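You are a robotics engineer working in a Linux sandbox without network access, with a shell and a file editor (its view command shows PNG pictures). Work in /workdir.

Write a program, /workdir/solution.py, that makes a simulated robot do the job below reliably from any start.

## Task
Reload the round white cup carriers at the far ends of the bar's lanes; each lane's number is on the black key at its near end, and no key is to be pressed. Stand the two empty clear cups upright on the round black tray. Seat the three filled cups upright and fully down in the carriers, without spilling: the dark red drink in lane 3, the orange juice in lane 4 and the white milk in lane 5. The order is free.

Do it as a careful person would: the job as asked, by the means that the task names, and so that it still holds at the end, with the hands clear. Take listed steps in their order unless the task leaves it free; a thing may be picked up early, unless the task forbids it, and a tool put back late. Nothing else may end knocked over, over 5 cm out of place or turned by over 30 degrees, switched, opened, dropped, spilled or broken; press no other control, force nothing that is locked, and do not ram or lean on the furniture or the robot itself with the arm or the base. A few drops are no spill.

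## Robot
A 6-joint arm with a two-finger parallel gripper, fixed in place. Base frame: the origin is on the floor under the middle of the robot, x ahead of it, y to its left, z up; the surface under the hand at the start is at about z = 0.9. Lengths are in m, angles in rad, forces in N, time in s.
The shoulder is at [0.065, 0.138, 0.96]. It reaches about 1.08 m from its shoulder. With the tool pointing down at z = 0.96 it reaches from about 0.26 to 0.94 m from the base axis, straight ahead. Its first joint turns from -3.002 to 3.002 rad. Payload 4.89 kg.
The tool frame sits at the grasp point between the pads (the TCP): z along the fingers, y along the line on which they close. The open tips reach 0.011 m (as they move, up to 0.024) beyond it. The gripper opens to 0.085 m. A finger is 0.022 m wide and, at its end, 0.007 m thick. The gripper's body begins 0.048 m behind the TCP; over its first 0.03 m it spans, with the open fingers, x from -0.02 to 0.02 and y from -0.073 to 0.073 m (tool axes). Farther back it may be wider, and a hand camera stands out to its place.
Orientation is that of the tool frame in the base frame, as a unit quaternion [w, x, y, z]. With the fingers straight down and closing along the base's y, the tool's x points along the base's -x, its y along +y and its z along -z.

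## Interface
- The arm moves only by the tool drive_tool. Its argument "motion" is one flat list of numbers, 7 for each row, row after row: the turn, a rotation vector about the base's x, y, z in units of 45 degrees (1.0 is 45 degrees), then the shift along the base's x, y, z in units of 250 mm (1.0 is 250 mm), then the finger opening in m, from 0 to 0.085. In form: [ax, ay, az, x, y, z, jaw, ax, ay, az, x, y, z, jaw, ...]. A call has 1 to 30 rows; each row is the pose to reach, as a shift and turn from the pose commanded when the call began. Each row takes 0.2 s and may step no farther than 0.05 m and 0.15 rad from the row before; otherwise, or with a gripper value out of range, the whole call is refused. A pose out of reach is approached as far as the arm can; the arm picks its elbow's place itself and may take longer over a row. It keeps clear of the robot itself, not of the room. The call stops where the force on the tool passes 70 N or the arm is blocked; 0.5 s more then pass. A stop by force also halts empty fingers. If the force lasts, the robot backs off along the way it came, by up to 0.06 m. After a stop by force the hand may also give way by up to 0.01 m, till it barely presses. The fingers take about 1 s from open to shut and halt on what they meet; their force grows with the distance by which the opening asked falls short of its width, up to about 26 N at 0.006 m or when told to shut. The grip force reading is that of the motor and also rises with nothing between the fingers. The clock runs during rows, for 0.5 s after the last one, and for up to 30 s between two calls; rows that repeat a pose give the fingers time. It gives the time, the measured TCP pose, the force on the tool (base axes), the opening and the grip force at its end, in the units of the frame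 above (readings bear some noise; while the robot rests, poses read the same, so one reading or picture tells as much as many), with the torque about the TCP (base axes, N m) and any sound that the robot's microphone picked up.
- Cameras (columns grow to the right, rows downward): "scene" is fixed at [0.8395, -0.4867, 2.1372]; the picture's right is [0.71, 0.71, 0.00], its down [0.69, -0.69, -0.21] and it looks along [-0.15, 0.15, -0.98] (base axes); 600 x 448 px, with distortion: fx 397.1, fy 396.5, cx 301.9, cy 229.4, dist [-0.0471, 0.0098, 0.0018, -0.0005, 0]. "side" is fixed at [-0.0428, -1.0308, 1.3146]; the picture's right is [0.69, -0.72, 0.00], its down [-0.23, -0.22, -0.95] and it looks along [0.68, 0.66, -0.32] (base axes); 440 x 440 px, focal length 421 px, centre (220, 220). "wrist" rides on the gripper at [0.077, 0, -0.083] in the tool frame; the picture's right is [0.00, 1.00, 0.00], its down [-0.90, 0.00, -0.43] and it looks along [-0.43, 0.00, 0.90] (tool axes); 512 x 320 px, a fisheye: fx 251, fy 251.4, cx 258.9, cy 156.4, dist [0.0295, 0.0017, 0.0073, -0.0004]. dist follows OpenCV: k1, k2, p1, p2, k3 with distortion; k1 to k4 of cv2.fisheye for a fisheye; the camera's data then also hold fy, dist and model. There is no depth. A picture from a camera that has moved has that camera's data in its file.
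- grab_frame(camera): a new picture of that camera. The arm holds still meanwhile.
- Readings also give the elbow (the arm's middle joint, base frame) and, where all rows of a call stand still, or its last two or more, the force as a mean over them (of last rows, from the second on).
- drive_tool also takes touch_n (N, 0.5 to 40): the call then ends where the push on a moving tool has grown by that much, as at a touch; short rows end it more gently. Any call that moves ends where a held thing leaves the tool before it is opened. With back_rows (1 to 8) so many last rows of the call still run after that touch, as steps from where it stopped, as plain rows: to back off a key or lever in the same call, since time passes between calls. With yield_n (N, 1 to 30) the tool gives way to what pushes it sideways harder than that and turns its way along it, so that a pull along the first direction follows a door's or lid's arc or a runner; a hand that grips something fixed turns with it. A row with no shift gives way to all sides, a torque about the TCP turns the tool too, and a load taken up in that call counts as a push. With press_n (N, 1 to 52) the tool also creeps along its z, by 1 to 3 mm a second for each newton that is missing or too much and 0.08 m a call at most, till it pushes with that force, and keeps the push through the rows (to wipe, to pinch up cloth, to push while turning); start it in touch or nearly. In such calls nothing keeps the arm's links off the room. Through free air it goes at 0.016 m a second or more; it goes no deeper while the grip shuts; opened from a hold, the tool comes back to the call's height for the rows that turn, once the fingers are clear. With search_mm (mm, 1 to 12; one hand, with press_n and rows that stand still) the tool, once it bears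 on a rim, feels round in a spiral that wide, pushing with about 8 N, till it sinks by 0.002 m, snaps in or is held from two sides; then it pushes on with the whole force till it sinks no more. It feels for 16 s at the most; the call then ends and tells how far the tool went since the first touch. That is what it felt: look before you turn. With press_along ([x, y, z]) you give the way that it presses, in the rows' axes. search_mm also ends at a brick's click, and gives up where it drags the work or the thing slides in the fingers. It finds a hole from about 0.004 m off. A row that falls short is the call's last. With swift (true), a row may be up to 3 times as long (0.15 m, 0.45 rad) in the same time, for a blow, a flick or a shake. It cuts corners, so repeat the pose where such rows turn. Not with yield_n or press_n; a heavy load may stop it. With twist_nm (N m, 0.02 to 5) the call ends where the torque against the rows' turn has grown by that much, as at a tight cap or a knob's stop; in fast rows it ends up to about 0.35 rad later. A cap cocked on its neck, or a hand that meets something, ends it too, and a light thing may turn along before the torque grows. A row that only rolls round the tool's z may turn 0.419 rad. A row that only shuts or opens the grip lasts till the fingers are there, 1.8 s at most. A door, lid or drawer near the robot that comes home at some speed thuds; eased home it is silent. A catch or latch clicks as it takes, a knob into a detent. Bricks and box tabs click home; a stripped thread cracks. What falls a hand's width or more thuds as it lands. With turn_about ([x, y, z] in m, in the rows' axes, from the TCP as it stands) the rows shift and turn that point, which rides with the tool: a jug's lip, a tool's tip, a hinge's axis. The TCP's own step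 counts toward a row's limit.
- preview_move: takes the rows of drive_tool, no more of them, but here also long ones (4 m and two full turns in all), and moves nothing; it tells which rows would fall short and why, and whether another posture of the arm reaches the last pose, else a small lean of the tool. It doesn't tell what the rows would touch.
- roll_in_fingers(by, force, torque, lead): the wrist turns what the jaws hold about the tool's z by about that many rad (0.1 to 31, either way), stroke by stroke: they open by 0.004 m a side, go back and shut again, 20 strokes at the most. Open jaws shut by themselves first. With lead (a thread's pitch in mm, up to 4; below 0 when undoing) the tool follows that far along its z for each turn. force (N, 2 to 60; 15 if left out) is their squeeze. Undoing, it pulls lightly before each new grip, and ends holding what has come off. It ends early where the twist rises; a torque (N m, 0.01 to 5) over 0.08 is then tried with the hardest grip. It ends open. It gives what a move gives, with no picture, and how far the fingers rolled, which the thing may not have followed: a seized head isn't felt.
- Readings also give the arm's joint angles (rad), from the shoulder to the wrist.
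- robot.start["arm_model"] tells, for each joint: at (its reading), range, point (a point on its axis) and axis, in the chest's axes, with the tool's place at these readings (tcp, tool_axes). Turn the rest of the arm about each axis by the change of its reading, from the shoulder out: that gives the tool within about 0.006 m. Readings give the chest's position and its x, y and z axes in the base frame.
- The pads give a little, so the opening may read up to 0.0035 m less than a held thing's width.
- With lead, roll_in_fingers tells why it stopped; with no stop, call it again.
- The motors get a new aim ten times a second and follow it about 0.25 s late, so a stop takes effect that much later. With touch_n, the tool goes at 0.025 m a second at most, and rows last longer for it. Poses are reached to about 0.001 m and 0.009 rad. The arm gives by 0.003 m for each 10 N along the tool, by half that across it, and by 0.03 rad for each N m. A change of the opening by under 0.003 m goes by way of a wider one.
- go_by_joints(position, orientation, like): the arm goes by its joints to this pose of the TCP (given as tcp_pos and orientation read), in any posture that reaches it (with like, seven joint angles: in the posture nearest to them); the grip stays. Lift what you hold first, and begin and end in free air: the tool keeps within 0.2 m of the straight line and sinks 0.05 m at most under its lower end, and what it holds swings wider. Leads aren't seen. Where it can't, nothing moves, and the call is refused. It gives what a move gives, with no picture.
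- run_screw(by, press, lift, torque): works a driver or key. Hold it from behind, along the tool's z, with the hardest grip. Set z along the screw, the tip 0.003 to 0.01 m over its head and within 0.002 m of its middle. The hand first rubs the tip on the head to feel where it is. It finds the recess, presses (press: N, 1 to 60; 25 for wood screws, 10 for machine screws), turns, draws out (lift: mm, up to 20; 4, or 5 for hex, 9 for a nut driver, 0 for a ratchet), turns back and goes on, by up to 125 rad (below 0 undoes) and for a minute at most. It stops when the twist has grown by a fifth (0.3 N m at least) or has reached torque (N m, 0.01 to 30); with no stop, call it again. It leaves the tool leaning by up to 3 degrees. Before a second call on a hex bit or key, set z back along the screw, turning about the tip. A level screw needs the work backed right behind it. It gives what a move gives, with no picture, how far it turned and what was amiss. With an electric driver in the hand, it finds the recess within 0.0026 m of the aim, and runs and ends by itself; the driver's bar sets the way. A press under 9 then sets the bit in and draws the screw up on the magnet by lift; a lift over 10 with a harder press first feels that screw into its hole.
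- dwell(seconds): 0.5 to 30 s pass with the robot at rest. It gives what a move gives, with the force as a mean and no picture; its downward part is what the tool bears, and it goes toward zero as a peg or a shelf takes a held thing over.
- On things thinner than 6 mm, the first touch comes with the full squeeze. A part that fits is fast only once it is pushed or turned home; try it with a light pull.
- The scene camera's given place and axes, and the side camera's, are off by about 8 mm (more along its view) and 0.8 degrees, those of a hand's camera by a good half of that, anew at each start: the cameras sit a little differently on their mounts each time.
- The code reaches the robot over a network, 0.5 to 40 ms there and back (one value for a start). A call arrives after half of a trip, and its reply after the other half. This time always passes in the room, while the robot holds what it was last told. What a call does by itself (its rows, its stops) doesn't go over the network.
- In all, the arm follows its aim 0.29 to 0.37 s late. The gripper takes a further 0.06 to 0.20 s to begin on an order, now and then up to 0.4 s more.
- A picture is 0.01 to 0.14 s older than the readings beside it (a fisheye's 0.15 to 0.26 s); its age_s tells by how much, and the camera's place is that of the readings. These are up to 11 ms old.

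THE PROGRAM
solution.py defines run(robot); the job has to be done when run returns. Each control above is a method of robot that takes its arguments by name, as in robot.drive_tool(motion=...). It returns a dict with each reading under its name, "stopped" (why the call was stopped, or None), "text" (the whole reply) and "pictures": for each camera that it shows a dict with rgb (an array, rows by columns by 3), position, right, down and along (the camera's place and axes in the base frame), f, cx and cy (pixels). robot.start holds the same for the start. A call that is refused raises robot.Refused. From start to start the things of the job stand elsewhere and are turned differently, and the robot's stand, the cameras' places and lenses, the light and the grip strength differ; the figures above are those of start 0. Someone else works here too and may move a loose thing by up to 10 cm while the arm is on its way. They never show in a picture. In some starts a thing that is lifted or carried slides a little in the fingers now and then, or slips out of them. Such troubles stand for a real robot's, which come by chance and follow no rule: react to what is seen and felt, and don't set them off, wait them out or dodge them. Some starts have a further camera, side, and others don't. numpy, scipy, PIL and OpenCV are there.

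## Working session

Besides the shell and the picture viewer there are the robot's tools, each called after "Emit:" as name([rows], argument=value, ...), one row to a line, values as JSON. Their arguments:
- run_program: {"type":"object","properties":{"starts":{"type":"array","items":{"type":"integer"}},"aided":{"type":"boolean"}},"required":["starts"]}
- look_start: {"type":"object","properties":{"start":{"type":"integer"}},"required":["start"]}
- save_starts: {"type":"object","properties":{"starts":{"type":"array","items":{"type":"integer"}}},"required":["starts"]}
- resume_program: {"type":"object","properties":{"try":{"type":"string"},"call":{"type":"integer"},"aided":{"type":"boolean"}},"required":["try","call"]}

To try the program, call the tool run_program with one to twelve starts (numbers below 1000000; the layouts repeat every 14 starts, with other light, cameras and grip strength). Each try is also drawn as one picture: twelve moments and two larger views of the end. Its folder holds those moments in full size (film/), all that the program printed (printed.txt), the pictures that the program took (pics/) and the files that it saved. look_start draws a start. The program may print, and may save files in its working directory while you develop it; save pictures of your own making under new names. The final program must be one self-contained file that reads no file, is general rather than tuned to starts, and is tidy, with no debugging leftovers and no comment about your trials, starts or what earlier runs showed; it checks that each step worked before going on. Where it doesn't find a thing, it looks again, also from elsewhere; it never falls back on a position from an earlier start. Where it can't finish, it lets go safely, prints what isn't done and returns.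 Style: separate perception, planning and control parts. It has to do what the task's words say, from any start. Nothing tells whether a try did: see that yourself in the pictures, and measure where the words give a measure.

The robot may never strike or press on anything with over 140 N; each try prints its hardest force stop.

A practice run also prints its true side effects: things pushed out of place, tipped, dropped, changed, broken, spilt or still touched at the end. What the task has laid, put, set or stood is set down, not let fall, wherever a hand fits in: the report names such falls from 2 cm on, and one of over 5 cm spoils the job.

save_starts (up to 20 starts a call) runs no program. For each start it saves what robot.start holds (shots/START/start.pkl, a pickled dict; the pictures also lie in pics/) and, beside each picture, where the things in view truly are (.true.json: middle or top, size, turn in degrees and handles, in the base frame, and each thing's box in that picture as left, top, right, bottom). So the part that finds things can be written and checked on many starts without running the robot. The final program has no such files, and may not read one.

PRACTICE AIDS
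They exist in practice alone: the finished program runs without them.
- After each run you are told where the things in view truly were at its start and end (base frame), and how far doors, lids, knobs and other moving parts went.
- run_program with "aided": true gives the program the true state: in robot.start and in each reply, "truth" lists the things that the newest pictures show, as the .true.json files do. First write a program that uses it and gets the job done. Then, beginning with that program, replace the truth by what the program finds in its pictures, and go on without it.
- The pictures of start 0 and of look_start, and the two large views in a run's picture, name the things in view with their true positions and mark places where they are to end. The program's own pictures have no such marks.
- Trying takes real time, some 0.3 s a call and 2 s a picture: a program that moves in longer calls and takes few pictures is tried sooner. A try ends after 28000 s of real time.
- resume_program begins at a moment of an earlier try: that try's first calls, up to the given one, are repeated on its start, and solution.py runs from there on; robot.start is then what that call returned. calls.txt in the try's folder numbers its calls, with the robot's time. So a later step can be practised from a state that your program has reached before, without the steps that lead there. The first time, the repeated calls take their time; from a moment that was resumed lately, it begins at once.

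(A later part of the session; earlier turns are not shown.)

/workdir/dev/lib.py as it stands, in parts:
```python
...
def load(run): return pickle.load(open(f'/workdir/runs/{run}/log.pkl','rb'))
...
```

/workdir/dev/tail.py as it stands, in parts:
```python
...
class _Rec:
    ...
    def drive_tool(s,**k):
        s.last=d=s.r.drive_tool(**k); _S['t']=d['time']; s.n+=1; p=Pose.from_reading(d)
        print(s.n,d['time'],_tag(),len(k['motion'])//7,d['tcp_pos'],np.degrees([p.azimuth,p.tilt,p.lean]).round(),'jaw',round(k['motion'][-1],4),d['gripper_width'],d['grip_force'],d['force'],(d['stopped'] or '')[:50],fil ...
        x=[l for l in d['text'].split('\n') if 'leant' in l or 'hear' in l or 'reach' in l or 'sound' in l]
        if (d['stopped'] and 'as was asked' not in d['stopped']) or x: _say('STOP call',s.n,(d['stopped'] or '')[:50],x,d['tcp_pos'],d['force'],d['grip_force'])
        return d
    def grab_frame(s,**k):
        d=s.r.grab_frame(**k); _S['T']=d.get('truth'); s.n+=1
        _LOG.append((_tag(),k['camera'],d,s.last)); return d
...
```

```bash
cd /workdir/runs; for r in 017 018 019 020 021 022 023; do echo "== $r"; cut -c1-230 ${r}_start27/printed.txt | head -45; done
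```

```text
== 017
73.4 dt 1.6 0.0737 0.2 [0.5, 0.0, -0.1] [0.9762, -0.3881, 0.958]  [] [0.979, -0.389, 0.941] [0.077, 0.075, 0.082] 0 111.0
70.2 dt 2.3 0.0704 0.6 [0.4, -0.1, -0.9] [0.9758, -0.3879, 0.9581] stopped in row 3: the held thing left the tool; th [] [0.979, -0.389, 0.941] [0.077, 0.075, 0.082] 0 111.0
67.0 dt 1.8 0.0675 0.2 [1.1, -0.8, -0.1] [0.9754, -0.3876, 0.9579] stopped in row 3: the held thing left the tool; th ['heard: crack'] [0.98, -0.389, 0.941] [0.077, 0.075, 0.082] 0 111.0
85 dt 1.7 0.085 0.0 [-0.5, -0.3, -0.5] [0.9754, -0.3876, 0.9579]  [] [0.98, -0.389, 0.941] [0.077, 0.075, 0.082] 0 111.0
== 018
77.0..77.0 x3 dt 1.4 w 77.2 F 0.1 
76.5..72.0 x12 dt 4.8 w 72.9 F 1.1 
85.0..85.0 x3 dt 1.6 w 85.4 F 0.0 
72.6..72.6 x3 dt 1.6 w 73.7 F 0.0 
85.0..85.0 x3 dt 1.6 w 85.4 F 0.0 
72.0..72.0 x3 dt 1.6 w 72.7 F 1.0 
85.0..85.0 x3 dt 1.6 w 85.2 F 0.0 
71.4..71.4 x3 dt 1.6 w 72.0 F 3.5 
85.0..85.0 x3 dt 1.6 w 85.0 F 0.1 
77.0..77.0 x3 dt 1.4 w 77.0 F 0.1 
76.5..69.0 x18 dt 4.8 w 70.6 F 6.6 
85.0..85.0 x3 dt 1.6 w 85.0 F 0.2 
72.0..72.0 x3 dt 1.5 w 72.5 F 1.0 
68.8..68.8 x3 dt 2.0 w 70.7 F 6.8 
85.0..85.0 x3 dt 1.6 w 85.4 F 0.0 
72.0..72.0 x3 dt 1.6 w 72.9 F 1.2 
== 019
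76.4..76.4 x1 dt 1.0 w 77.2 F 0.1 
75.9..68.4 x17 dt 6.2 w 70.5 F 7.1 
76.8..76.8 x1 dt 1.0 w 77.1 F 0.3 
76.3..68.4 x18 dt 6.0 w 70.2 F 8.7 
77.4..77.4 x1 dt 0.8 w 77.9 F 0.0 
76.9..68.4 x19 dt 6.0 w 70.3 F 7.3 
78.2..78.2 x1 dt 1.6 w 78.5 F 0.1 
77.7..68.4 x21 dt 5.6 w 70.7 F 7.7 
79.0..79.0 x1 dt 1.6 w 79.0 F 0.0 
78.5..68.4 x23 dt 6.6 w 70.0 F 8.5 
76.4..76.4 x1 dt 0.8 w 76.7 F 0.1 
75.4..68.4 x9 dt 3.7 w 70.3 F 7.4 
73.4..73.4 x1 dt 1.2 w 73.1 F 0.1 
73.0..68.4 x14 dt 3.8 w 69.8 F 7.7 
73.4..73.4 x1 dt 1.0 w 73.1 F 0.0 
72.6..68.4 x8 dt 2.4 w 70.5 F 6.5 
71.4..71.4 x3 dt 1.9 w 71.4 F 0.0 stopped in row 3: the held thing left th
70.8..70.8 x3 dt 1.6 w 71.2 F 0.1 
70.2..70.2 x3 dt 1.6 w 70.9 F 0.3 
69.6..69.6 x3 dt 1.2 w 70.4 F 0.9 
69.0..69.0 x3 dt 2.3 w 69.4 F 0.0 stopped in row 3: the held thing left th
68.4..68.4 x3 dt 1.6 w 68.3 F 0.0 
71.4..71.4 x3 dt 1.6 w 71.3 F 0.1 
== 020
69.7/9.4 69.9/9.9 70.0/9.3 69.9/8.0 68.8/0.2* 68.3/0.9 68.4/0.3 68.5/0.7 68.7/0.7 68.8/0.6 68.5/0.1 68.4/1.6 68.8/0.1 68.9/0.1 68.7/0.0 68.5/0.2 68.8/0.1 68.8/0.1 68.1/0.8 68.9/0.1
76.4..69.4 x17 dt 160.8 w 69.1 F 0.1 
z [0.9755, -0.388, 0.9619] [0.1, -0.3, -0.4] 0.8 None
69.0..66.2 x10 dt 2.8 w 68.0 F 5.4 
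z [0.9753, -0.3881, 0.9628] [-0.1, 0.0, 1.3] 5.6 None
65.8..65.4 x4 dt 1.6 w 66.4 F 8.4 
z [0.9752, -0.388, 0.9629] [0.1, -0.6, 0.3] 8.5 None
[[1.005, 0.22, 0.937], [0.378, -0.583, 0.945], [0.769, -0.562, 0.941], [0.981, -0.389, 0.941]]
z [0.9751, -0.388, 0.9623] [0.1, 0.1, 6.8] 9.2 None
85.0..85.0 x1 dt 1.6 w 85.0 F 0.1 
76.4..71.4 x13 dt 4.2 w 71.5 F 0.1 
85.0..85.0 x1 dt 1.2 w 85.1 F 0.0 
== 021
72.8:0.6 72.2:1.2 69.0:6.6 65.8:14.2 n6 9s
71.1:0.7* 70.5:3.0* 67.3:0.1*CRACK 64.1:25.8 n9 12s
67.6:0.1 67.0:0.1 66.4:0.0 62.6:2.4* n15 20s
67.7:0.1 67.1:0.1 66.5:0.0 62.7:3.3 n15 18s
67.2:0.1 66.6:0.1 66.0:0.0 62.2:3.8 n16 19s
67.3:0.0 66.7:0.2 66.1:0.1 62.3:4.6 n16 20s
67.4:0.0 66.8:0.2 66.2:0.2 62.4:3.2 n15 20s
67.5:0.0 66.9:0.1 66.3:0.1 62.5:4.7 n15 20s
67.6:0.1 67.0:0.0 66.4:0.1 62.6:0.9* n15 21s
67.7:0.0 67.1:0.0 66.5:0.1 62.7:1.5 n15 19s
67.2:0.0 66.6:0.0 66.0:0.1 62.2:2.5 n16 21s
67.3:0.1 66.7:0.0 66.1:0.1 62.3:1.8 n16 20s
67.4:0.0 66.8:0.1 66.2:0.2 62.4:1.1 n15 19s
67.5:0.2 66.9:0.0 66.3:0.1 62.5:2.0 n15 19s
67.6:0.0 67.0:0.1 66.4:0.0 62.6:1.8 n15 19s
67.7:0.1 67.1:0.0 66.5:0.0 62.7:0.5 n15 18s
67.2:0.1 66.6:0.1 66.0:0.0 62.2:1.5 n16 21s
67.3:0.0 66.7:0.1 66.1:0.0 62.3:2.2 n16 20s
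67.4:0.1 66.8:0.0 66.2:0.0 62.4:0.8 n15 19s
67.5:0.0 66.9:0.1 66.3:0.0 62.5:1.0 n15 19s
67.6:0.1 67.0:0.1 66.4:0.0 62.6:1.3 n15 20s
67.7:0.2 67.1:0.0 66.5:0.2 62.7:0.6 n15 20s
67.2:0.0 66.6:0.1 66.0:0.1 62.2:1.2 n16 21s
67.3:0.0 66.7:0.1 66.1:0.1 62.3:2.0 n16 20s
67.4:0.1 66.8:0.1 66.2:0.1 62.4:1.2 n15 21s
67.5:0.1 66.9:0.0 66.3:0.1 62.5:1.7 n15 20s
67.6:0.0 67.0:0.0 66.4:0.1 62.6:0.0 n15 18s
67.7:0.1 67.1:0.1 66.5:0.0 62.7:1.4 n15 18s
67.2:0.1 66.6:0.0 66.0:0.1 62.2:2.3 n16 22s
67.3:0.0 66.7:0.1 66.1:0.2 62.3:0.5 n16 22s
== 022
73.4 1.0s 74.0/0.1 | 2.0s 74.0/0.1 | 3.0s 74.0/0.0 | 4.0s 74.0/0.0 | 5.0s 74.0/0.0 | 6.0s 74.0/0.1 | 7.0s 74.0/0.1 [0.1, 0.2, -0.5] [0.01, 0.01, 0.0]
70.2 8.4s 67.4/25.5 | 9.4s 71.4/0.6 | 10.4s 70.7/0.2 | 11.4s 70.7/0.7 | 12.4s 70.7/0.7 | 13.4s 71.2/0.2 | 14.4s 71.0/0.6 [0.0, -0.8, -0.4] [0.02, -0.03, -0.02]
67 16.3s 67.4/0.1*CRACK | 17.3s 67.4/0.0 | 18.3s 67.4/0.1 | 19.3s 67.4/0.0 | 20.3s 67.4/0.0 | 21.3s 67.4/0.0 | 22.3s 67.4/0.1 [0.1, 0.2, -0.7] [0.01, -0.03, -0.01]
63.8 23.7s 65.1/5.6 | 24.7s 65.1/5.6 | 25.7s 65.1/6.0 | 26.7s 65.1/5.0 | 27.7s 65.1/5.5 | 28.7s 65.1/5.4 | 29.7s 65.1/5.7 [0.5, 0.0, 0.7] [0.0, -0.01, 0.02]
== 023
{'stopped': None, 'text': 'every row is in reach', 'every row is in reach': ''}
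0.0 74.0/0.1
1.5 66.8/22.9
2.3 70.7/0.0*
3.1 70.7/0.0
3.9 70.7/0.0
4.7 70.7/0.0
```

```bash
cd /workdir; cat > solution.py <<'E'
import numpy as np
def run(robot):
    def s(d): return '%.1f/%.1f%s%s'%(d['gripper_width']*1e3,d['grip_force'],'*' if d['stopped'] else '','CRACK' if 'crack' in d['text'] else '')
    for a in (68.4,68.0,68.8):
        out=[]
        for i in range(20):
            d=robot.drive_tool(motion=[0,0,0,0,0,0,a/1000]*6); out.append(s(d))
            robot.drive_tool(motion=[0,0,0,0,0,0,.085])
            if d['stopped']: print(a,*out); return
        print(a,*out)
E
```

```text
(no output)
```

Emit:
resume_program(try="016_start27", call=123)

```text
start 27: the program ran to its end; ended at 264 s after 2 calls; force stops 0; side effects: cup spare broken; picture: runs/024_start27/film.png
truly, at the start (base frame, m): plastic cup middle [1.005, 0.22, 0.937], turned -90.0 degrees; round tray middle [0.437, -0.562, 0.912], turned 90.0 degrees; plastic cup middle [1.012, -0.05, 0.937], turned -90.0 degrees; cup of red drink middle [0.689, -0.401, 0.941], turned -129.0 degrees; third lane cup seat top [0.995, 0.476, 0.896], turned -90.0 degrees; plastic cup middle [0.769, -0.562, 0.941], turned 82.0 degrees; fourth lane cup seat top [1.005, 0.22, 0.896], turned -90.0 degrees; plastic cup middle [0.979, -0.388, 0.941], turned 111.0 degrees; fifth lane cup seat top [1.012, -0.05, 0.896], turned -90.0 degrees; fifth lane key middle [0.345, -0.135, 0.904], slid to -0.0 (shut 0.0, open 0.003); fourth lane key middle [0.345, 0.155, 0.904], slid to -0.0 (shut 0.0, open 0.003)
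truly, at the end (base frame, m): plastic cup middle [1.005, 0.22, 0.937], turned -90.0 degrees; round tray middle [0.437, -0.562, 0.912], turned 90.0 degrees; plastic cup middle [0.378, -0.583, 0.945], turned -148.0 degrees; cup of red drink middle [0.994, 0.476, 0.937], turned -70.0 degrees; third lane cup seat top [0.995, 0.476, 0.896], turned -90.0 degrees; plastic cup middle [0.769, -0.562, 0.941], turned 82.0 degrees; fourth lane cup seat top [1.005, 0.22, 0.896], turned -90.0 degrees; plastic cup middle [0.98, -0.389, 0.941], turned 111.0 degrees; fifth lane cup seat top [1.012, -0.05, 0.896], turned -90.0 degrees; coaster middle [1.25, -0.565, 0.903], turned -90.0 degrees; fifth cup carrier middle [1.012, -0.05, 0.868], slid to -0.0 (shut 0.0, open 0.605); paper napkin middle [0.97, -0.75, 0.905], its own corners [[0.906, -0.695, 0.905], [0.914, -0.814, 0.905], [1.034, -0.806, 0.905], [1.025, -0.686, 0.905]], 100% lying open; paper napkin middle [0.97, -0.75, 0.905], its own corners [[0.91, -0.69, 0.904], [0.91, -0.81, 0.904], [1.03, -0.81, 0.904], [1.03, -0.69, 0.905]], 100% lying open; paper napkin middle [0.97, -0.75, 0.904], its own corners [[0.914, -0.686, 0.904], [0.906, -0.806, 0.904], [1.025, -0.814, 0.904], [1.034, -0.695, 0.904]], 100% lying open; napkin tray middle [0.97, -0.75, 0.909], turned -90.0 degrees
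truly, parts that move: fifth lane key slides from 0 (shut) to 3 (open) mm: -0 at the start, -0 to -0 on the way, -0 at the end; fourth lane key slides from 0 (shut) to 3 (open) mm: -0 at the start, -0 to -0 on the way, -0 at the end; fifth cup carrier slides from 0 (shut) to 605 (open) mm: -0 at the start, -0 to -0 on the way, -0 at the end
68.4 68.4/0.6*CRACK
```

```bash
cd /workdir; python3 -c "
import pickle
s,L=pickle.load(open('runs/016_start27/log.pkl','rb'))
d=L[3][2]; print({k:(v if k not in('pictures','truth') else '..') for k,v in d.items()})
print(L[3][3]['text'])
"; sed -n 1,12p runs/016_start27/calls.txt | cut -c1-200; grep -n "grip" runs/016_start27/moves.txt | cut -c1-170 | head -20
```

```text
{'stopped': None, 'text': 'taken', 'taken': '', 'truth': '..', 'pictures': '..'}
time: 18.9
tcp_pos: [0.7488, -0.2105, 1.1694]
orientation: [0.055, 0.923, -0.139, 0.353]
force: [0.8, 0.4, 0.4]
mean force: [-0.17, -0.28, 0.08]
wrist_torque: [-0.02, -0.02, -0.01]
gripper_width: 0.085
grip_force: 0.0
joint angles: [-0.538, 0.204, 0.0, 1.606, 2.525, 1.415, 2.962]
elbow: [0.1383, -0.0357, 1.375]
joints allow a turn about the tool's z of: [0.0, -5.934]
chest position: [-0.0, -0.0001, 0.96]
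chest axes: [[1.0, 0.0, 0.0], [0.0, 1.0, 0.0], [0.0, 0.0, 1.0]]
1 1.6 s drive_tool
2 7.7 s drive_tool
3 9.9 s drive_tool
4 9.9 s grab_frame
5 13.1 s drive_tool
6 13.1 s grab_frame
7 15.9 s drive_tool
8 15.9 s grab_frame
9 18.9 s drive_tool
10 19.0 s grab_frame
11 22.0 s drive_tool
12 22.0 s grab_frame
41:61 136.1 pick_upright/close_in/grip/set_opening 3 [0.6858, -0.4009, 0.9585] [-20.  44.   0.] jaw 0.0734 0.0731 0.1 [-1.0, 0.1, -0.4] 
42:62 138.0 pick_upright/close_in/grip/set_opening 3 [0.6855, -0.4007, 0.9572] [-20.  44.   0.] jaw 0.0702 0.0714 4.4 [0.6, 0.0, 0.2] stopped in row 3: the held thing lef
43:63 139.2 pick_upright/close_in/grip/set_opening 3 [0.6855, -0.4007, 0.9572] [-20.  44.   0.] jaw 0.0702 0.0714 4.4 [-0.4, 0.0, 0.3] 
44:64 141.2 pick_upright/close_in/grip/set_opening 3 [0.6854, -0.4007, 0.9577] [-20.  44.  -0.] jaw 0.067 0.0696 14.8 [0.8, -0.4, 2.4] 
62:93 202.4 pick_upright/close_in/grip/set_opening 3 [1.0083, -0.0512, 0.9539] [ 9. 42.  0.] jaw 0.0734 0.0737 1.1 [0.7, 0.2, -0.5] 
63:94 203.8 pick_upright/close_in/grip/set_opening 3 [1.0082, -0.0509, 0.9547] [ 9. 42.  0.] jaw 0.0702 0.0706 7.1 [0.2, -0.2, 2.6] 
82:124 261.7 pick_upright/close_in/grip/set_opening 3 [0.9761, -0.3878, 0.9581] [-11.  42.  -0.] jaw 0.0734 0.074 0.1 [-0.7, 0.1, -0.4] 
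83:125 263.9 pick_upright/close_in/grip/set_opening 3 [0.9764, -0.3879, 0.9582] [-11.  42.  -0.] jaw 0.0702 0.071 0.1 [-0.1, -0.2, -0.2] stopped in row 3: the held thing 
84:126 265.1 pick_upright/close_in/grip/set_opening 3 [0.9765, -0.3879, 0.9582] [-11.  42.  -0.] jaw 0.0702 0.0711 0.3 [-0.3, 0.9, -0.9] 
85:127 267.0 pick_upright/close_in/grip/set_opening 3 [0.976, -0.3878, 0.9578] [-11.  42.  -0.] jaw 0.067 0.0673 0.5 [0.0, 1.2, -0.6] stopped in row 3: the held thing lef
86:128 268.2 pick_upright/close_in/grip/set_opening 3 [0.976, -0.3878, 0.9578] [-11.  42.  -0.] jaw 0.067 0.0676 0.2 [-0.3, -0.8, -0.3] 
87:129 270.4 pick_upright/close_in/grip/set_opening 3 [0.9755, -0.3877, 0.9571] [-11.  42.  -0.] jaw 0.0638 0.065 3.3 [0.1, 0.0, -0.4] stopped in row 3: the held thing le
88:130 271.6 pick_upright/close_in/grip/set_opening 3 [0.9755, -0.3877, 0.9571] [-11.  42.  -0.] jaw 0.0638 0.0646 2.2 [0.3, 0.4, -0.6] 
89:131 273.8 pick_upright/close_in/grip/set_opening 3 [0.9754, -0.3877, 0.9575] [-11.  42.  -1.] jaw 0.0606 0.0625 8.6 [0.5, -0.1, 2.3] 
104:156 324.4 pick_upright/close_in/grip/set_opening 3 [1.0077, -0.0459, 0.9537] [ 9. 42. -0.] jaw 0.0734 0.0739 0.0 [0.7, -0.1, -0.7] 
105:157 325.6 pick_upright/close_in/grip/set_opening 3 [1.0077, -0.046, 0.9537] [ 9. 42. -0.] jaw 0.0702 0.0701 0.5 [-1.0, -1.1, 1.0] 
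106:158 326.9 pick_upright/close_in/grip/set_opening 3 [1.0077, -0.046, 0.9537] [ 9. 42. -0.] jaw 0.067 0.0673 0.6 [0.8, 0.6, -0.1] 
107:159 328.7 pick_upright/close_in/grip/set_opening 3 [1.0075, -0.0461, 0.9533] [ 9. 42. -0.] jaw 0.0638 0.0656 0.1 [0.1, 0.3, 0.2] stopped in row 3: the held thing left
108:160 330.6 pick_upright/close_in/grip/set_opening 3 [1.0074, -0.0461, 0.9534] [ 9. 42. -0.] jaw 0.0638 0.0646 1.0 [-0.7, 0.1, 0.1] 
109:161 333.1 pick_upright/close_in/grip/set_opening 3 [1.0071, -0.0464, 0.9522] [ 9. 42. -0.] jaw 0.0606 0.0748 0.1 [-0.2, -0.1, 0.6] stopped in row 3: the held thing le
```

```bash
cd /workdir; ls -la runs/024_start27 runs/024_start27/film; cat runs/024_start27/calls.txt | tail -4; grep -h "grip/set_opening" runs/016_start{15,19,23}/moves.txt | awk '{print $1,$2,$(NF>20?12:12),$0}' | sed -E 's/.*(jaw [0-9.]+ [0-9.]+ [0-9.]+) \[[^]]*\](.{0,12}).*/\1 \2/' | tr '\n' ';' | cut -c1-3000
```

```text
runs/024_start27:
total 760
drwxr-xr-x  4 agent agent   4096 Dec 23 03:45 .
drwxr-xr-x 62 agent agent   4096 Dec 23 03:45 ..
-rw-r--r--  1 agent agent   2720 Jan  1  1970 calls.txt
drwxr-xr-x  2 agent agent   4096 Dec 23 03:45 film
-rw-r--r--  1 agent agent 747997 Jan  1  1970 film.png
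drwxr-xr-x  2 agent agent   4096 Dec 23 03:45 pics
-rw-r--r--  1 agent agent     20 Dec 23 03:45 printed.txt
-rw-r--r--  1 agent agent    464 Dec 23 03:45 solution.py

runs/024_start27/film:
total 2744
drwxr-xr-x 2 agent agent   4096 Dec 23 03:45 .
drwxr-xr-x 4 agent agent   4096 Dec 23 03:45 ..
-rw-r--r-- 1 agent agent 232316 Jan  1  1970 00_260s.png
-rw-r--r-- 1 agent agent 232316 Jan  1  1970 01_260s.png
-rw-r--r-- 1 agent agent 232316 Jan  1  1970 02_260s.png
-rw-r--r-- 1 agent agent 232316 Jan  1  1970 03_260s.png
-rw-r--r-- 1 agent agent 232316 Jan  1  1970 04_260s.png
-rw-r--r-- 1 agent agent 232316 Jan  1  1970 05_260s.png
-rw-r--r-- 1 agent agent 232320 Jan  1  1970 06_264s.png
-rw-r--r-- 1 agent agent 232320 Jan  1  1970 07_264s.png
-rw-r--r-- 1 agent agent 232320 Jan  1  1970 08_264s.png
-rw-r--r-- 1 agent agent 232320 Jan  1  1970 09_264s.png
-rw-r--r-- 1 agent agent 232320 Jan  1  1970 10_264s.png
-rw-r--r-- 1 agent agent 232320 Jan  1  1970 11_264s.png
122 260.2 s drive_tool
123 260.2 s grab_frame
124 262.4 s drive_tool
125 263.6 s drive_tool
jaw 0.0734 0.0735 1.2  ;jaw 0.0702 0.0718 1.9  ;jaw 0.067 0.0709 17.2  ;jaw 0.0734 0.0739 0.1  ;jaw 0.0702 0.0711 2.0  stopped in ;jaw 0.0702 0.0711 1.6  ;jaw 0.067 0.0689 8.6  ;jaw 0.0734 0.074 0.0  ;jaw 0.0702 0.0718 4.7  ;jaw 0.067 0.0696 12.4  ;jaw 0.0734 0.0739 0.2  ;jaw 0.0702 0.0711 5.9  ;jaw 0.067 0.07 11.1  ;jaw 0.0734 0.0738 0.1  ;jaw 0.0702 0.0716 4.0  stopped in ;jaw 0.0702 0.0716 3.5  ;jaw 0.067 0.0693 11.1  ;jaw 0.0734 0.0737 1.1  ;jaw 0.0702 0.0719 3.5  ;jaw 0.067 0.07 8.5  ;jaw 0.0734 0.0735 0.1  ;jaw 0.0702 0.0707 0.7  stopped in ;jaw 0.0702 0.0707 1.1  ;jaw 0.067 0.0692 5.6  ;jaw 0.0638 0.0673 12.1  ;jaw 0.0734 0.0732 0.0  ;jaw 0.0702 0.0715 3.3  ;jaw 0.067 0.0703 7.7  ;jaw 0.0734 0.0737 0.6  ;jaw 0.0702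 0.0717 4.2  ;jaw 0.067 0.0698 10.9  ;jaw 0.0734 0.0735 0.3  ;jaw 0.0702 0.0719 5.3  ;jaw 0.067 0.0706 12.8  ;jaw 0.0734 0.074 0.2  ;jaw 0.0702 0.0721 5.4  ;jaw 0.067 0.0707 9.4  ;jaw 0.0734 0.074 0.1  ;jaw 0.0702 0.0714 3.9  ;jaw 0.067 0.07 9.3  ;jaw 0.0734 0.0732 0.6  ;jaw 0.0702 0.0717 4.7  ;jaw 0.067 0.0707 10.6  ;jaw 0.0734 0.0731 0.1  ;jaw 0.0702 0.0716 3.7  ;jaw 0.067 0.0701 8.7  ;jaw 0.0734 0.0734 0.0  ;jaw 0.0702 0.0716 3.3  ;jaw 0.067 0.0701 8.8  ;jaw 0.0734 0.0737 0.6  ;jaw 0.0702 0.0718 3.7  ;jaw 0.067 0.0708 9.1  ;jaw 0.0638 0.0678 10.2  ;jaw 0.0734 0.0737 0.8  ;jaw 0.0702 0.072 3.9  ;jaw 0.067 0.0704 9.5  ;
```

```bash
cd /workdir; cat > dev/jaw2.py <<'E'
import numpy as np, time, pickle
class J:
    def __init__(s,robot): s.r=robot; s.t0=s.t=robot.start['time']; s.L=[]; s.sg=1
    def pic(s,n=1,dt=0.06):
        for i in range(n):
            p=s.r.grab_frame(camera='wrist')['pictures']['wrist']; s.L.append((s.t-s.t0+i*dt-p.get('age_s',0),p['rgb'][:,120:400]))
            if n>1: time.sleep(dt)
        pickle.dump(s.L,open('im.pkl','wb'))
    def show(s,tag,d):
        s.t=d['time']; print(tag,'t %.1f'%(s.t-s.t0),'w %.1f'%(d['gripper_width']*1e3),'F',d['grip_force'],'*' if d['stopped'] else '','CRACK' if 'crack' in d['text'] else '',end=' | '); return d
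    def __call__(s,*ws,dz=0,**k):
        if dz: s.sg=-s.sg
        return s.show('%.1f'%ws[-1],s.r.drive_tool(motion=[v for w in ws for v in [0,0,0,0,0,-s.sg*dz/250,w/1000]],**k))
    def dwell(s,t=.5): return s.show('dw',s.r.dwell(seconds=t))
E
cat dev/jaw2.py > solution.py; cat >> solution.py <<'E'
def run(robot):
    j=J(robot); j.pic(); j(73.4,73.4,73.4); j.dwell(); j.pic(); j(70.2,dz=3); j.pic(30); j.dwell(); j.pic(); j.dwell(); j.pic(); j.dwell(); j(70.2); j.pic(); j(70.2); j.pic()
E
```

```text
(no output)
```

Emit:
resume_program(try="016_start27", call=123)

```text
start 27: the program ran to its end; ended at 271 s after 44 calls; force stops 0; side effects: cup spare is still touched; picture: runs/025_start27/film.png
truly, at the start (base frame, m): plastic cup middle [1.005, 0.22, 0.937], turned -90.0 degrees; round tray middle [0.437, -0.562, 0.912], turned 90.0 degrees; plastic cup middle [1.012, -0.05, 0.937], turned -90.0 degrees; cup of red drink middle [0.689, -0.401, 0.941], turned -129.0 degrees; third lane cup seat top [0.995, 0.476, 0.896], turned -90.0 degrees; plastic cup middle [0.769, -0.562, 0.941], turned 82.0 degrees; fourth lane cup seat top [1.005, 0.22, 0.896], turned -90.0 degrees; plastic cup middle [0.979, -0.388, 0.941], turned 111.0 degrees; fifth lane cup seat top [1.012, -0.05, 0.896], turned -90.0 degrees; fifth lane key middle [0.345, -0.135, 0.904], slid to -0.0 (shut 0.0, open 0.003); fourth lane key middle [0.345, 0.155, 0.904], slid to -0.0 (shut 0.0, open 0.003)
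truly, at the end (base frame, m): plastic cup middle [1.005, 0.22, 0.937], turned -90.0 degrees; round tray middle [0.437, -0.562, 0.912], turned 90.0 degrees; plastic cup middle [0.378, -0.583, 0.945], turned -148.0 degrees; cup of red drink middle [0.994, 0.476, 0.937], turned -70.0 degrees; third lane cup seat top [0.995, 0.476, 0.896], turned -90.0 degrees; plastic cup middle [0.769, -0.562, 0.941], turned 82.0 degrees; fourth lane cup seat top [1.005, 0.22, 0.896], turned -90.0 degrees; plastic cup middle [0.98, -0.389, 0.941], turned 111.0 degrees; fifth lane cup seat top [1.012, -0.05, 0.896], turned -90.0 degrees; coaster middle [1.25, -0.565, 0.903], turned -90.0 degrees; fifth cup carrier middle [1.012, -0.05, 0.868], slid to -0.0 (shut 0.0, open 0.605); paper napkin middle [0.97, -0.75, 0.905], its own corners [[0.906, -0.695, 0.905], [0.914, -0.814, 0.905], [1.034, -0.806, 0.905], [1.025, -0.686, 0.905]], 100% lying open; paper napkin middle [0.97, -0.75, 0.905], its own corners [[0.91, -0.69, 0.904], [0.91, -0.81, 0.904], [1.03, -0.81, 0.904], [1.03, -0.69, 0.905]], 100% lying open; paper napkin middle [0.97, -0.75, 0.904], its own corners [[0.914, -0.686, 0.904], [0.906, -0.806, 0.904], [1.025, -0.814, 0.904], [1.034, -0.695, 0.904]], 100% lying open; napkin tray middle [0.97, -0.75, 0.909], turned -90.0 degrees
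truly, parts that move: fifth lane key slides from 0 (shut) to 3 (open) mm: -0 at the start, -0 to -0 on the way, -0 at the end; fourth lane key slides from 0 (shut) to 3 (open) mm: -0 at the start, -0 to -0 on the way, -0 at the end; fifth cup carrier slides from 0 (shut) to 605 (open) mm: -0 at the start, -0 to -0 on the way, -0 at the end
73.4 t 1.6 w 74.0 F 0.1   | dw t 2.6 w 74.0 F 0.1   | 70.2 t 4.1 w 66.9 F 0.1   | dw t 7.3 w 70.5 F 0.8   | dw t 8.4 w 70.5 F 1.3   | dw t 9.4 w 70.5 F 1.4   | 70.2 t 10.1 w 70.5 F 0.9 *  | 70.2 t 11.0 w 70.5 F 1.0   |
```

```bash
cd /workdir; cat > dev/jawsee.py <<'E'
import pickle,sys,numpy as np,cv2
L=pickle.load(open(f'runs/{sys.argv[1]}/im.pkl','rb'))
sel=[int(a) for a in sys.argv[2:]] or list(range(len(L)))
im=np.vstack([np.hstack([cv2.putText(np.ascontiguousarray(L[i][1][60:300]),'%d %.2f'%(i,L[i][0]),(90,15),0,.5,(255,0,0),1) for i in sel[k:k+4]]) for k in range(0,len(sel)-3,4)])
cv2.imwrite('view/a.png',im[...,::-1])
E
python3 dev/jawsee.py 025_start27 0 1 2 3 4 6 10 33
```

```text
(no output)
```

View /workdir/view/a.png

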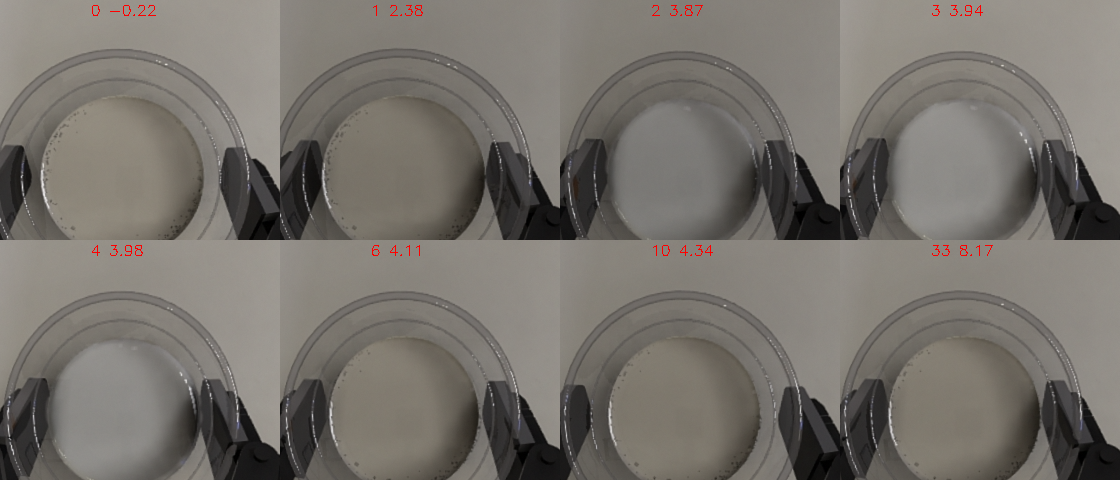

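```bash
cd /workdir; cat > dev/jawcurve.py <<'E'
import pickle,sys,numpy as np,cv2
L=pickle.load(open(f'runs/{sys.argv[1]}/im.pkl','rb'))
def edge(im):
    g=cv2.GaussianBlur(im.astype(np.float32).mean(2),(0,0),.8)
    row=g[255:268].mean(0)   # inner edge of both pads
    d=np.gradient(row)
    r=190+np.argmin(d[190:262]); 
    k=np.arange(r-2,r+3); w=(-d[k]).clip(0); return (k*w).sum()/w.sum()
e=np.array([edge(im) for _,im in L]); print(e[:2])
w=85+(e-e[0])*(85-74)/(e[0]-e[1])
print(' '.join('%.2f:%.1f'%(t,x) for (t,_),x in zip(L,w)))
E
python3 dev/jawcurve.py 025_start27; sed -n '124,$p' runs/025_start27/calls.txt | awk '{printf "%s ",$2}'
```

```text
[224.20297034 211.82592277]
-0.22:85.0 2.38:74.0 3.87:69.1 3.94:67.6 3.98:66.9 4.07:66.7 4.11:70.6 4.17:76.8 4.23:82.3 4.31:84.0 4.34:84.1 4.40:82.4 4.48:75.7 4.54:69.9 4.60:69.9 4.64:69.9 4.70:69.9 4.77:69.9 4.85:69.9 4.90:69.9 4.96:69.9 5.02:69.9 5.07:69.9 5.13:70.0 5.20:69.9 5.25:69.9 5.32:69.9 5.37:69.9 5.42:69.9 5.48:70.0 5.54:69.9 5.62:69.9 7.06:69.9 8.17:69.9 9.87:69.9 10.79:69.9
260.2 261.8 262.8 262.8 264.3 264.3 264.4 264.5 264.6 264.6 264.7 264.8 264.9 264.9 265.0 265.1 265.1 265.2 265.3 265.3 265.4 265.5 265.6 265.6 265.7 265.8 265.8 265.9 266.0 266.0 266.1 266.2 266.2 266.3 266.4 267.5 267.5 268.6 268.6 269.6 270.3 270.3 271.2 271.2 
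```

```bash
cd /workdir; cat >> dev/jaw2.py <<'E'
    def turn(s,w,a=.08):
        from scipy.spatial.transform import Rotation
        q=s.r.start['orientation']; y=Rotation.from_quat([*q[1:],q[0]]).as_matrix()[:,1]; s.sg=-s.sg
        return s.show('%.1f'%w,s.r.drive_tool(motion=[*(y*a*s.sg/np.radians(45)),0,0,0,w/1000]))
E
cat dev/jaw2.py > solution.py; cat >> solution.py <<'E'
def run(robot):
    j=J(robot); j.pic(); j(73.4,73.4,73.4); j.dwell(); j.pic(); j.turn(70.2); j.pic(30); j.dwell()
    j(85); z=np.array([-.66,.13,.74])*.04
    j.show('up',robot.drive_tool(motion=[v for i in (1,2,3) for v in [0,0,0,*(z*i/.25),.085]])); j(70); j.dwell(); j.turn(68.5); j.pic(16); j.dwell(); j.turn(64.5); j.pic(12); j.dwell()
E
```

```text
(no output)
```

Emit:
resume_program(try="016_start27", call=123)

```text
start 27: the program ran to its end; ended at 280 s after 72 calls; force stops 0; side effects: none; picture: runs/026_start27/film.png
truly, at the start (base frame, m): plastic cup middle [1.005, 0.22, 0.937], turned -90.0 degrees; round tray middle [0.437, -0.562, 0.912], turned 90.0 degrees; plastic cup middle [1.012, -0.05, 0.937], turned -90.0 degrees; cup of red drink middle [0.689, -0.401, 0.941], turned -129.0 degrees; third lane cup seat top [0.995, 0.476, 0.896], turned -90.0 degrees; plastic cup middle [0.769, -0.562, 0.941], turned 82.0 degrees; fourth lane cup seat top [1.005, 0.22, 0.896], turned -90.0 degrees; plastic cup middle [0.979, -0.388, 0.941], turned 111.0 degrees; fifth lane cup seat top [1.012, -0.05, 0.896], turned -90.0 degrees; fifth lane key middle [0.345, -0.135, 0.904], slid to -0.0 (shut 0.0, open 0.003); fourth lane key middle [0.345, 0.155, 0.904], slid to -0.0 (shut 0.0, open 0.003)
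truly, at the end (base frame, m): plastic cup middle [1.005, 0.22, 0.937], turned -90.0 degrees; round tray middle [0.437, -0.562, 0.912], turned 90.0 degrees; plastic cup middle [0.378, -0.583, 0.945], turned -148.0 degrees; cup of red drink middle [0.994, 0.476, 0.937], turned -70.0 degrees; third lane cup seat top [0.995, 0.476, 0.896], turned -90.0 degrees; plastic cup middle [0.769, -0.562, 0.941], turned 82.0 degrees; fourth lane cup seat top [1.005, 0.22, 0.896], turned -90.0 degrees; plastic cup middle [0.98, -0.389, 0.941], turned 111.0 degrees; fifth lane cup seat top [1.012, -0.05, 0.896], turned -90.0 degrees; fifth cup carrier middle [1.012, -0.05, 0.868], slid to -0.0 (shut 0.0, open 0.605); paper napkin middle [0.97, -0.75, 0.905], its own corners [[0.906, -0.695, 0.905], [0.914, -0.814, 0.905], [1.034, -0.806, 0.905], [1.025, -0.686, 0.905]], 100% lying open; paper napkin middle [0.97, -0.75, 0.905], its own corners [[0.91, -0.69, 0.904], [0.91, -0.81, 0.904], [1.03, -0.81, 0.904], [1.03, -0.69, 0.905]], 100% lying open; paper napkin middle [0.97, -0.75, 0.904], its own corners [[0.914, -0.686, 0.904], [0.906, -0.806, 0.904], [1.025, -0.814, 0.904], [1.034, -0.695, 0.904]], 100% lying open; napkin tray middle [0.97, -0.75, 0.909], turned -90.0 degrees; coaster middle [1.25, -0.565, 0.903], turned -90.0 degrees
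truly, parts that move: fifth lane key slides from 0 (shut) to 3 (open) mm: -0 at the start, -0 to -0 on the way, -0 at the end; fourth lane key slides from 0 (shut) to 3 (open) mm: -0 at the start, -0 to -0 on the way, -0 at the end; fifth cup carrier slides from 0 (shut) to 605 (open) mm: -0 at the start, -0 to -0 on the way, -0 at the end
73.4 t 1.6 w 74.0 F 0.1   | dw t 2.6 w 74.0 F 0.1   | 70.2 t 5.2 w 69.7 F 0.1 *  | dw t 8.3 w 70.4 F 0.3   | 85.0 t 9.5 w 85.1 F 0.0   | up t 10.7 w 85.1 F 0.0   | 70.0 t 11.9 w 69.9 F 0.0   | dw t 12.9 w 69.9 F 0.0   | 68.5 t 14.4 w 68.9 F 0.1   | dw t 16.6 w 68.9 F 0.0   | 64.5 t 17.9 w 64.9 F 0.0   | dw t 19.9 w 64.9 F 0.1   |
```

```bash
cd /workdir; python3 dev/jawcurve.py 026_start27
```

```text
[224.20104737 211.82582361]
-0.24:85.0 2.36:74.0 4.97:69.8 5.05:69.8 5.10:69.8 5.14:69.8 5.22:69.8 5.27:69.8 5.34:69.8 5.38:69.9 5.44:69.9 5.51:70.0 5.59:69.9 5.62:69.9 5.68:69.9 5.76:69.9 5.82:69.9 5.88:69.9 5.93:69.9 5.99:69.9 6.06:69.9 6.10:69.9 6.17:69.9 6.23:69.9 6.29:69.9 6.34:69.9 6.40:69.9 6.49:69.9 6.53:69.9 6.59:69.9 6.65:69.9 6.70:70.2 14.17:68.7 14.22:68.7 14.30:68.7 14.34:68.7 14.43:68.7 14.47:68.7 14.54:68.7 14.60:68.7 14.64:68.7 14.70:68.7 14.79:68.7 14.84:68.7 14.90:68.7 14.96:68.7 15.01:68.7 15.06:68.7 17.69:64.4 17.74:64.4 17.80:64.4 17.85:64.4 17.91:64.4 17.97:64.4 18.05:64.4 18.08:64.4 18.14:64.4 18.22:64.4 18.27:64.4 18.34:64.4
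```

```bash
cd /workdir; cat >> dev/jaw2.py <<'E'
    def side(s,mm,w):
        from scipy.spatial.transform import Rotation
        q=s.r.start['orientation']; y=Rotation.from_quat([*q[1:],q[0]]).as_matrix()[:,1]
        s.t=s.r.drive_tool(motion=[0,0,0,*(y*mm/250),w/1000]*3)['time']
    def q(s,w):
        d=s.r.drive_tool(motion=[0,0,0,0,0,0,w/1000]*4); print('%.1f:%.1f/%.1f(%.1fs)%s%s'%(w,d['gripper_width']*1e3,d['grip_force'],d['time']-s.t,'*' if d['stopped'] else '','CRACK' if 'crack' in d['text'] else ''),end=' '); s.t=d['time']; return d
E
cat dev/jaw2.py > solution.py; cat >> solution.py <<'E'
def run(robot):
    j=J(robot); j.q(72.2); j.side(0,85); print()
    for off in (0,0,0,0,1.2,-1.2,2,-2,1.2,-1.2):
        j.side(off,85); j.side(0,73.4); print('off',off,end=' ')
        d=j.q(70.2); print()
        if d['stopped']: return
        j.side(0,85)
E
```

```text
(no output)
```

Emit:
resume_program(try="016_start27", call=123)

```text
start 27: the program ran to its end; ended at 286 s after 17 calls; force stops 0; side effects: cup spare is still touched; picture: runs/027_start27/film.png
truly, at the start (base frame, m): plastic cup middle [1.005, 0.22, 0.937], turned -90.0 degrees; round tray middle [0.437, -0.562, 0.912], turned 90.0 degrees; plastic cup middle [1.012, -0.05, 0.937], turned -90.0 degrees; cup of red drink middle [0.689, -0.401, 0.941], turned -129.0 degrees; third lane cup seat top [0.995, 0.476, 0.896], turned -90.0 degrees; plastic cup middle [0.769, -0.562, 0.941], turned 82.0 degrees; fourth lane cup seat top [1.005, 0.22, 0.896], turned -90.0 degrees; plastic cup middle [0.979, -0.388, 0.941], turned 111.0 degrees; fifth lane cup seat top [1.012, -0.05, 0.896], turned -90.0 degrees; fifth lane key middle [0.345, -0.135, 0.904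], slid to -0.0 (shut 0.0, open 0.003); fourth lane key middle [0.345, 0.155, 0.904], slid to -0.0 (shut 0.0, open 0.003)
truly, at the end (base frame, m): plastic cup middle [1.005, 0.22, 0.937], turned -90.0 degrees; round tray middle [0.437, -0.562, 0.912], turned 90.0 degrees; plastic cup middle [0.378, -0.583, 0.945], turned -148.0 degrees; cup of red drink middle [0.994, 0.476, 0.937], turned -70.0 degrees; third lane cup seat top [0.995, 0.476, 0.896], turned -90.0 degrees; plastic cup middle [0.769, -0.562, 0.941], turned 82.0 degrees; fourth lane cup seat top [1.005, 0.22, 0.896], turned -90.0 degrees; plastic cup middle [0.981, -0.389, 0.941], turned 110.0 degrees; fifth lane cup seat top [1.012, -0.05, 0.896], turned -90.0 degrees; coaster middle [1.25, -0.565, 0.903], turned -90.0 degrees; fifth cup carrier middle [1.012, -0.05, 0.868], slid to -0.0 (shut 0.0, open 0.605); paper napkin middle [0.97, -0.75, 0.905], its own corners [[0.906, -0.695, 0.905], [0.914, -0.814, 0.905], [1.034, -0.806, 0.905], [1.025, -0.686, 0.905]], 100% lying open; paper napkin middle [0.97, -0.75, 0.905], its own corners [[0.91, -0.69, 0.904], [0.91, -0.81, 0.904], [1.03, -0.81, 0.904], [1.03, -0.69, 0.905]], 100% lying open; paper napkin middle [0.97, -0.75, 0.904], its own corners [[0.914, -0.686, 0.904], [0.906, -0.806, 0.904], [1.025, -0.814, 0.904], [1.034, -0.695, 0.904]], 100% lying open; napkin tray middle [0.97, -0.75, 0.909], turned -90.0 degrees
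truly, parts that move: fifth lane key slides from 0 (shut) to 3 (open) mm: -0 at the start, -0 to -0 on the way, -0 at the end; fourth lane key slides from 0 (shut) to 3 (open) mm: -0 at the start, -0 to -0 on the way, -0 at the end; fifth cup carrier slides from 0 (shut) to 605 (open) mm: -0 at the start, -0 to -0 on the way, -0 at the end
72.2:72.4/2.2(1.8s) 
off 0 70.2:71.1/5.7(1.6s) 
off 0 70.2:70.6/5.7(1.7s) 
off 0 70.2:71.2/4.4(1.4s) 
off 0 70.2:70.5/0.1(1.7s)*
```

```bash
cd /workdir; cat dev/jaw2.py > solution.py; cat >> solution.py <<'E'
def run(robot):
    j=J(robot)
    for i in range(16):
        j.side(0,73.4); d=j.q(66.8)
        if d['stopped']: break
        j.side(0,85)
    j.side(0,85); print(); z=np.array([-.66,.13,.74])*.04
    j.t=robot.drive_tool(motion=[v for i in (1,2,3) for v in [0,0,0,*(z*i/.25),.085]])['time']
    for rep in range(3):
        for w in np.arange(76.6,30,-3.2):
            d=robot.drive_tool(motion=[0,0,0,0,0,0,w/1000]*4); print('%.1f%+.1f'%(d['time']-j.t,d['gripper_width']*1e3-w),end=' '); j.t=d['time']
        print()
E
```

```text
(no output)
```

Emit:
resume_program(try="016_start27", call=123)

```text
start 27: the program ran to its end; ended at 383 s after 79 calls; force stops 0; side effects: cup spare broken; picture: runs/028_start27/film.png
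truly, at the start (base frame, m): plastic cup middle [1.005, 0.22, 0.937], turned -90.0 degrees; round tray middle [0.437, -0.562, 0.912], turned 90.0 degrees; plastic cup middle [1.012, -0.05, 0.937], turned -90.0 degrees; cup of red drink middle [0.689, -0.401, 0.941], turned -129.0 degrees; third lane cup seat top [0.995, 0.476, 0.896], turned -90.0 degrees; plastic cup middle [0.769, -0.562, 0.941], turned 82.0 degrees; fourth lane cup seat top [1.005, 0.22, 0.896], turned -90.0 degrees; plastic cup middle [0.979, -0.388, 0.941], turned 111.0 degrees; fifth lane cup seat top [1.012, -0.05, 0.896], turned -90.0 degrees; fifth lane key middle [0.345, -0.135, 0.904], slid to -0.0 (shut 0.0, open 0.003); fourth lane key middle [0.345, 0.155, 0.904], slid to -0.0 (shut 0.0, open 0.003)
truly, at the end (base frame, m): plastic cup middle [1.005, 0.22, 0.937], turned -90.0 degrees; round tray middle [0.437, -0.562, 0.912], turned 90.0 degrees; plastic cup middle [0.378, -0.583, 0.945], turned -148.0 degrees; cup of red drink middle [0.994, 0.476, 0.937], turned -70.0 degrees; third lane cup seat top [0.995, 0.476, 0.896], turned -90.0 degrees; plastic cup middle [0.769, -0.562, 0.941], turned 82.0 degrees; fourth lane cup seat top [1.005, 0.22, 0.896], turned -90.0 degrees; plastic cup middle [0.983, -0.39, 0.941], turned 111.0 degrees; fifth lane cup seat top [1.012, -0.05, 0.896], turned -90.0 degrees; fifth cup carrier middle [1.012, -0.05, 0.868], slid to -0.0 (shut 0.0, open 0.605); paper napkin middle [0.97, -0.75, 0.905], its own corners [[0.906, -0.695, 0.905], [0.914, -0.814, 0.905], [1.034, -0.806, 0.905], [1.025, -0.686, 0.905]], 100% lying open; paper napkin middle [0.97, -0.75, 0.905], its own corners [[0.91, -0.69, 0.904], [0.91, -0.81, 0.904], [1.03, -0.81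, 0.904], [1.03, -0.69, 0.905]], 100% lying open; paper napkin middle [0.97, -0.75, 0.904], its own corners [[0.914, -0.686, 0.904], [0.906, -0.806, 0.904], [1.025, -0.814, 0.904], [1.034, -0.695, 0.904]], 100% lying open; napkin tray middle [0.97, -0.75, 0.909], turned -90.0 degrees; coaster middle [1.25, -0.565, 0.903], turned -90.0 degrees
truly, parts that move: fifth lane key slides from 0 (shut) to 3 (open) mm: -0 at the start, -0 to -0 on the way, -0 at the end; fourth lane key slides from 0 (shut) to 3 (open) mm: -0 at the start, -0 to -0 on the way, -0 at the end; fifth cup carrier slides from 0 (shut) to 605 (open) mm: -0 at the start, -0 to -0 on the way, -0 at the end
66.8:69.2/13.8(1.8s) 66.8:68.9/10.0(1.8s) 66.8:68.7/8.7(2.0s) 66.8:68.8/8.0(2.4s) 66.8:68.9/8.2(1.8s) 66.8:68.7/8.6(1.8s) 66.8:68.1/9.0(2.2s) 66.8:69.0/7.0(1.8s) 66.8:68.6/7.2(2.4s) 66.8:68.5/6.7(1.8s) 66.8:67.3/0.1(2.3s)*CRACK 
1.6+0.8 1.4+0.9 1.4-0.4 1.4+0.2 1.4+0.4 1.4+0.1 1.4+0.6 1.4-0.2 1.4-0.5 1.4+0.4 1.4+0.3 1.4+0.6 1.4-0.2 1.4-0.1 1.4+0.4 
2.0+0.5 1.4+0.4 1.4-0.2 1.4+0.5 1.4+0.2 1.4+0.8 1.4+0.1 1.4+0.6 1.5+0.7 1.3-0.1 1.5-0.3 1.4-0.1 1.4+0.0 1.4+0.2 1.4-0.2 
2.0+0.6 1.4+0.6 1.4-0.3 1.4+0.1 1.4+0.2 1.4+0.5 1.4-0.1 1.4+0.1 1.4+0.1 1.4-0.2 1.4+0.5 1.4-0.1 1.4-0.3 1.4+0.2 1.4+0.2
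```

```bash
cd /workdir; cat dev/jaw2.py > solution.py; cat >> solution.py <<'E'
def run(robot):
    j=J(robot); j.pic(); z=np.array([-.66,.13,.74])*.04
    j.t=robot.drive_tool(motion=[v for i in (1,2,3) for v in [0,0,0,*(z*i/.25),.085]])['time']
    j(74); j.pic(); print()
    for dz in (2,5,10,20,40):
        j(85); j(20,dz=dz); print(dz)
    for a in (.1,.149):
        j(85); j.turn(20,a); print(a)
    j(74); j.dwell(); j(72.5,dz=30); j.pic(14); j.dwell(); j(74,dz=30); j.pic(14)
E
```

```text
(no output)
```

Emit:
resume_program(try="016_start27", call=123)

```text
start 27: the program ran to its end; ended at 292 s after 51 calls; force stops 0; side effects: none; picture: runs/029_start27/film.png
truly, at the start (base frame, m): plastic cup middle [1.005, 0.22, 0.937], turned -90.0 degrees; round tray middle [0.437, -0.562, 0.912], turned 90.0 degrees; plastic cup middle [1.012, -0.05, 0.937], turned -90.0 degrees; cup of red drink middle [0.689, -0.401, 0.941], turned -129.0 degrees; third lane cup seat top [0.995, 0.476, 0.896], turned -90.0 degrees; plastic cup middle [0.769, -0.562, 0.941], turned 82.0 degrees; fourth lane cup seat top [1.005, 0.22, 0.896], turned -90.0 degrees; plastic cup middle [0.979, -0.388, 0.941], turned 111.0 degrees; fifth lane cup seat top [1.012, -0.05, 0.896], turned -90.0 degrees; fifth lane key middle [0.345, -0.135, 0.904], slid to -0.0 (shut 0.0, open 0.003); fourth lane key middle [0.345, 0.155, 0.904], slid to -0.0 (shut 0.0, open 0.003)
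truly, at the end (base frame, m): plastic cup middle [1.005, 0.22, 0.937], turned -90.0 degrees; round tray middle [0.437, -0.562, 0.912], turned 90.0 degrees; plastic cup middle [0.378, -0.583, 0.945], turned -148.0 degrees; cup of red drink middle [0.994, 0.476, 0.937], turned -70.0 degrees; third lane cup seat top [0.995, 0.476, 0.896], turned -90.0 degrees; plastic cup middle [0.769, -0.562, 0.941], turned 82.0 degrees; fourth lane cup seat top [1.005, 0.22, 0.896], turned -90.0 degrees; plastic cup middle [0.979, -0.388, 0.941], turned 111.0 degrees; fifth lane cup seat top [1.012, -0.05, 0.896], turned -90.0 degrees; fifth cup carrier middle [1.012, -0.05, 0.868], slid to -0.0 (shut 0.0, open 0.605); paper napkin middle [0.97, -0.75, 0.905], its own corners [[0.906, -0.695, 0.905], [0.914, -0.814, 0.905], [1.034, -0.806, 0.905], [1.025, -0.686, 0.905]], 100% lying open; paper napkin middle [0.97, -0.75, 0.905], its own corners [[0.91, -0.69, 0.904], [0.91, -0.81, 0.904], [1.03, -0.81, 0.904], [1.03, -0.69, 0.905]], 100% lying open; paper napkin middle [0.97, -0.75, 0.904], its own corners [[0.914, -0.686, 0.904], [0.906, -0.806, 0.904], [1.025, -0.814, 0.904], [1.034, -0.695, 0.904]], 100% lying open; napkin tray middle [0.97, -0.75, 0.909], turned -90.0 degrees; coaster middle [1.25, -0.565, 0.903], turned -90.0 degrees
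truly, parts that move: fifth lane key slides from 0 (shut) to 3 (open) mm: -0 at the start, -0 to -0 on the way, -0 at the end; fourth lane key slides from 0 (shut) to 3 (open) mm: -0 at the start, -0 to -0 on the way, -0 at the end; fifth cup carrier slides from 0 (shut) to 605 (open) mm: -0 at the start, -0 to -0 on the way, -0 at the end
74.0 t 2.2 w 73.9 F 0.0   | 
85.0 t 3.4 w 85.2 F 0.2   | 20.0 t 4.8 w 19.9 F 0.1   | 2
85.0 t 6.6 w 85.3 F 0.0   | 20.0 t 8.0 w 20.4 F 0.1   | 5
85.0 t 9.6 w 84.9 F 0.1   | 20.0 t 11.0 w 19.3 F 0.0   | 10
85.0 t 12.6 w 84.9 F 0.1   | 20.0 t 14.0 w 19.5 F 0.1   | 20
85.0 t 15.9 w 84.9 F 0.0   | 20.0 t 17.2 w 19.8 F 0.0   | 40
85.0 t 18.9 w 85.2 F 0.2   | 20.0 t 20.5 w 22.1 F 1.6   | 0.1
85.0 t 22.3 w 85.4 F 0.0   | 20.0 t 23.7 w 20.3 F 0.0   | 0.149
74.0 t 25.3 w 74.8 F 0.1   | dw t 26.3 w 74.8 F 0.1   | 72.5 t 27.7 w 73.2 F 0.1   | dw t 29.7 w 73.2 F 0.1   | 74.0 t 31.1 w 73.7 F 0.0   |
```

```bash
cd /workdir; python3 dev/jawcurve.py 029_start27
```

```text
[224.20104737 211.87491467]
-0.24:85.0 1.97:74.0 27.46:72.5 27.53:72.5 27.58:72.5 27.66:72.5 27.72:72.5 27.77:72.5 27.84:72.5 27.89:72.6 27.95:72.5 28.01:72.5 28.06:72.5 28.12:72.5 28.18:72.5 28.26:72.6 30.88:73.9 30.94:73.9 31.00:73.9 31.05:73.9 31.10:73.9 31.17:73.9 31.22:73.9 31.28:73.9 31.34:73.9 31.42:73.9 31.49:73.9 31.54:73.9 31.59:73.9 31.65:73.9
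```

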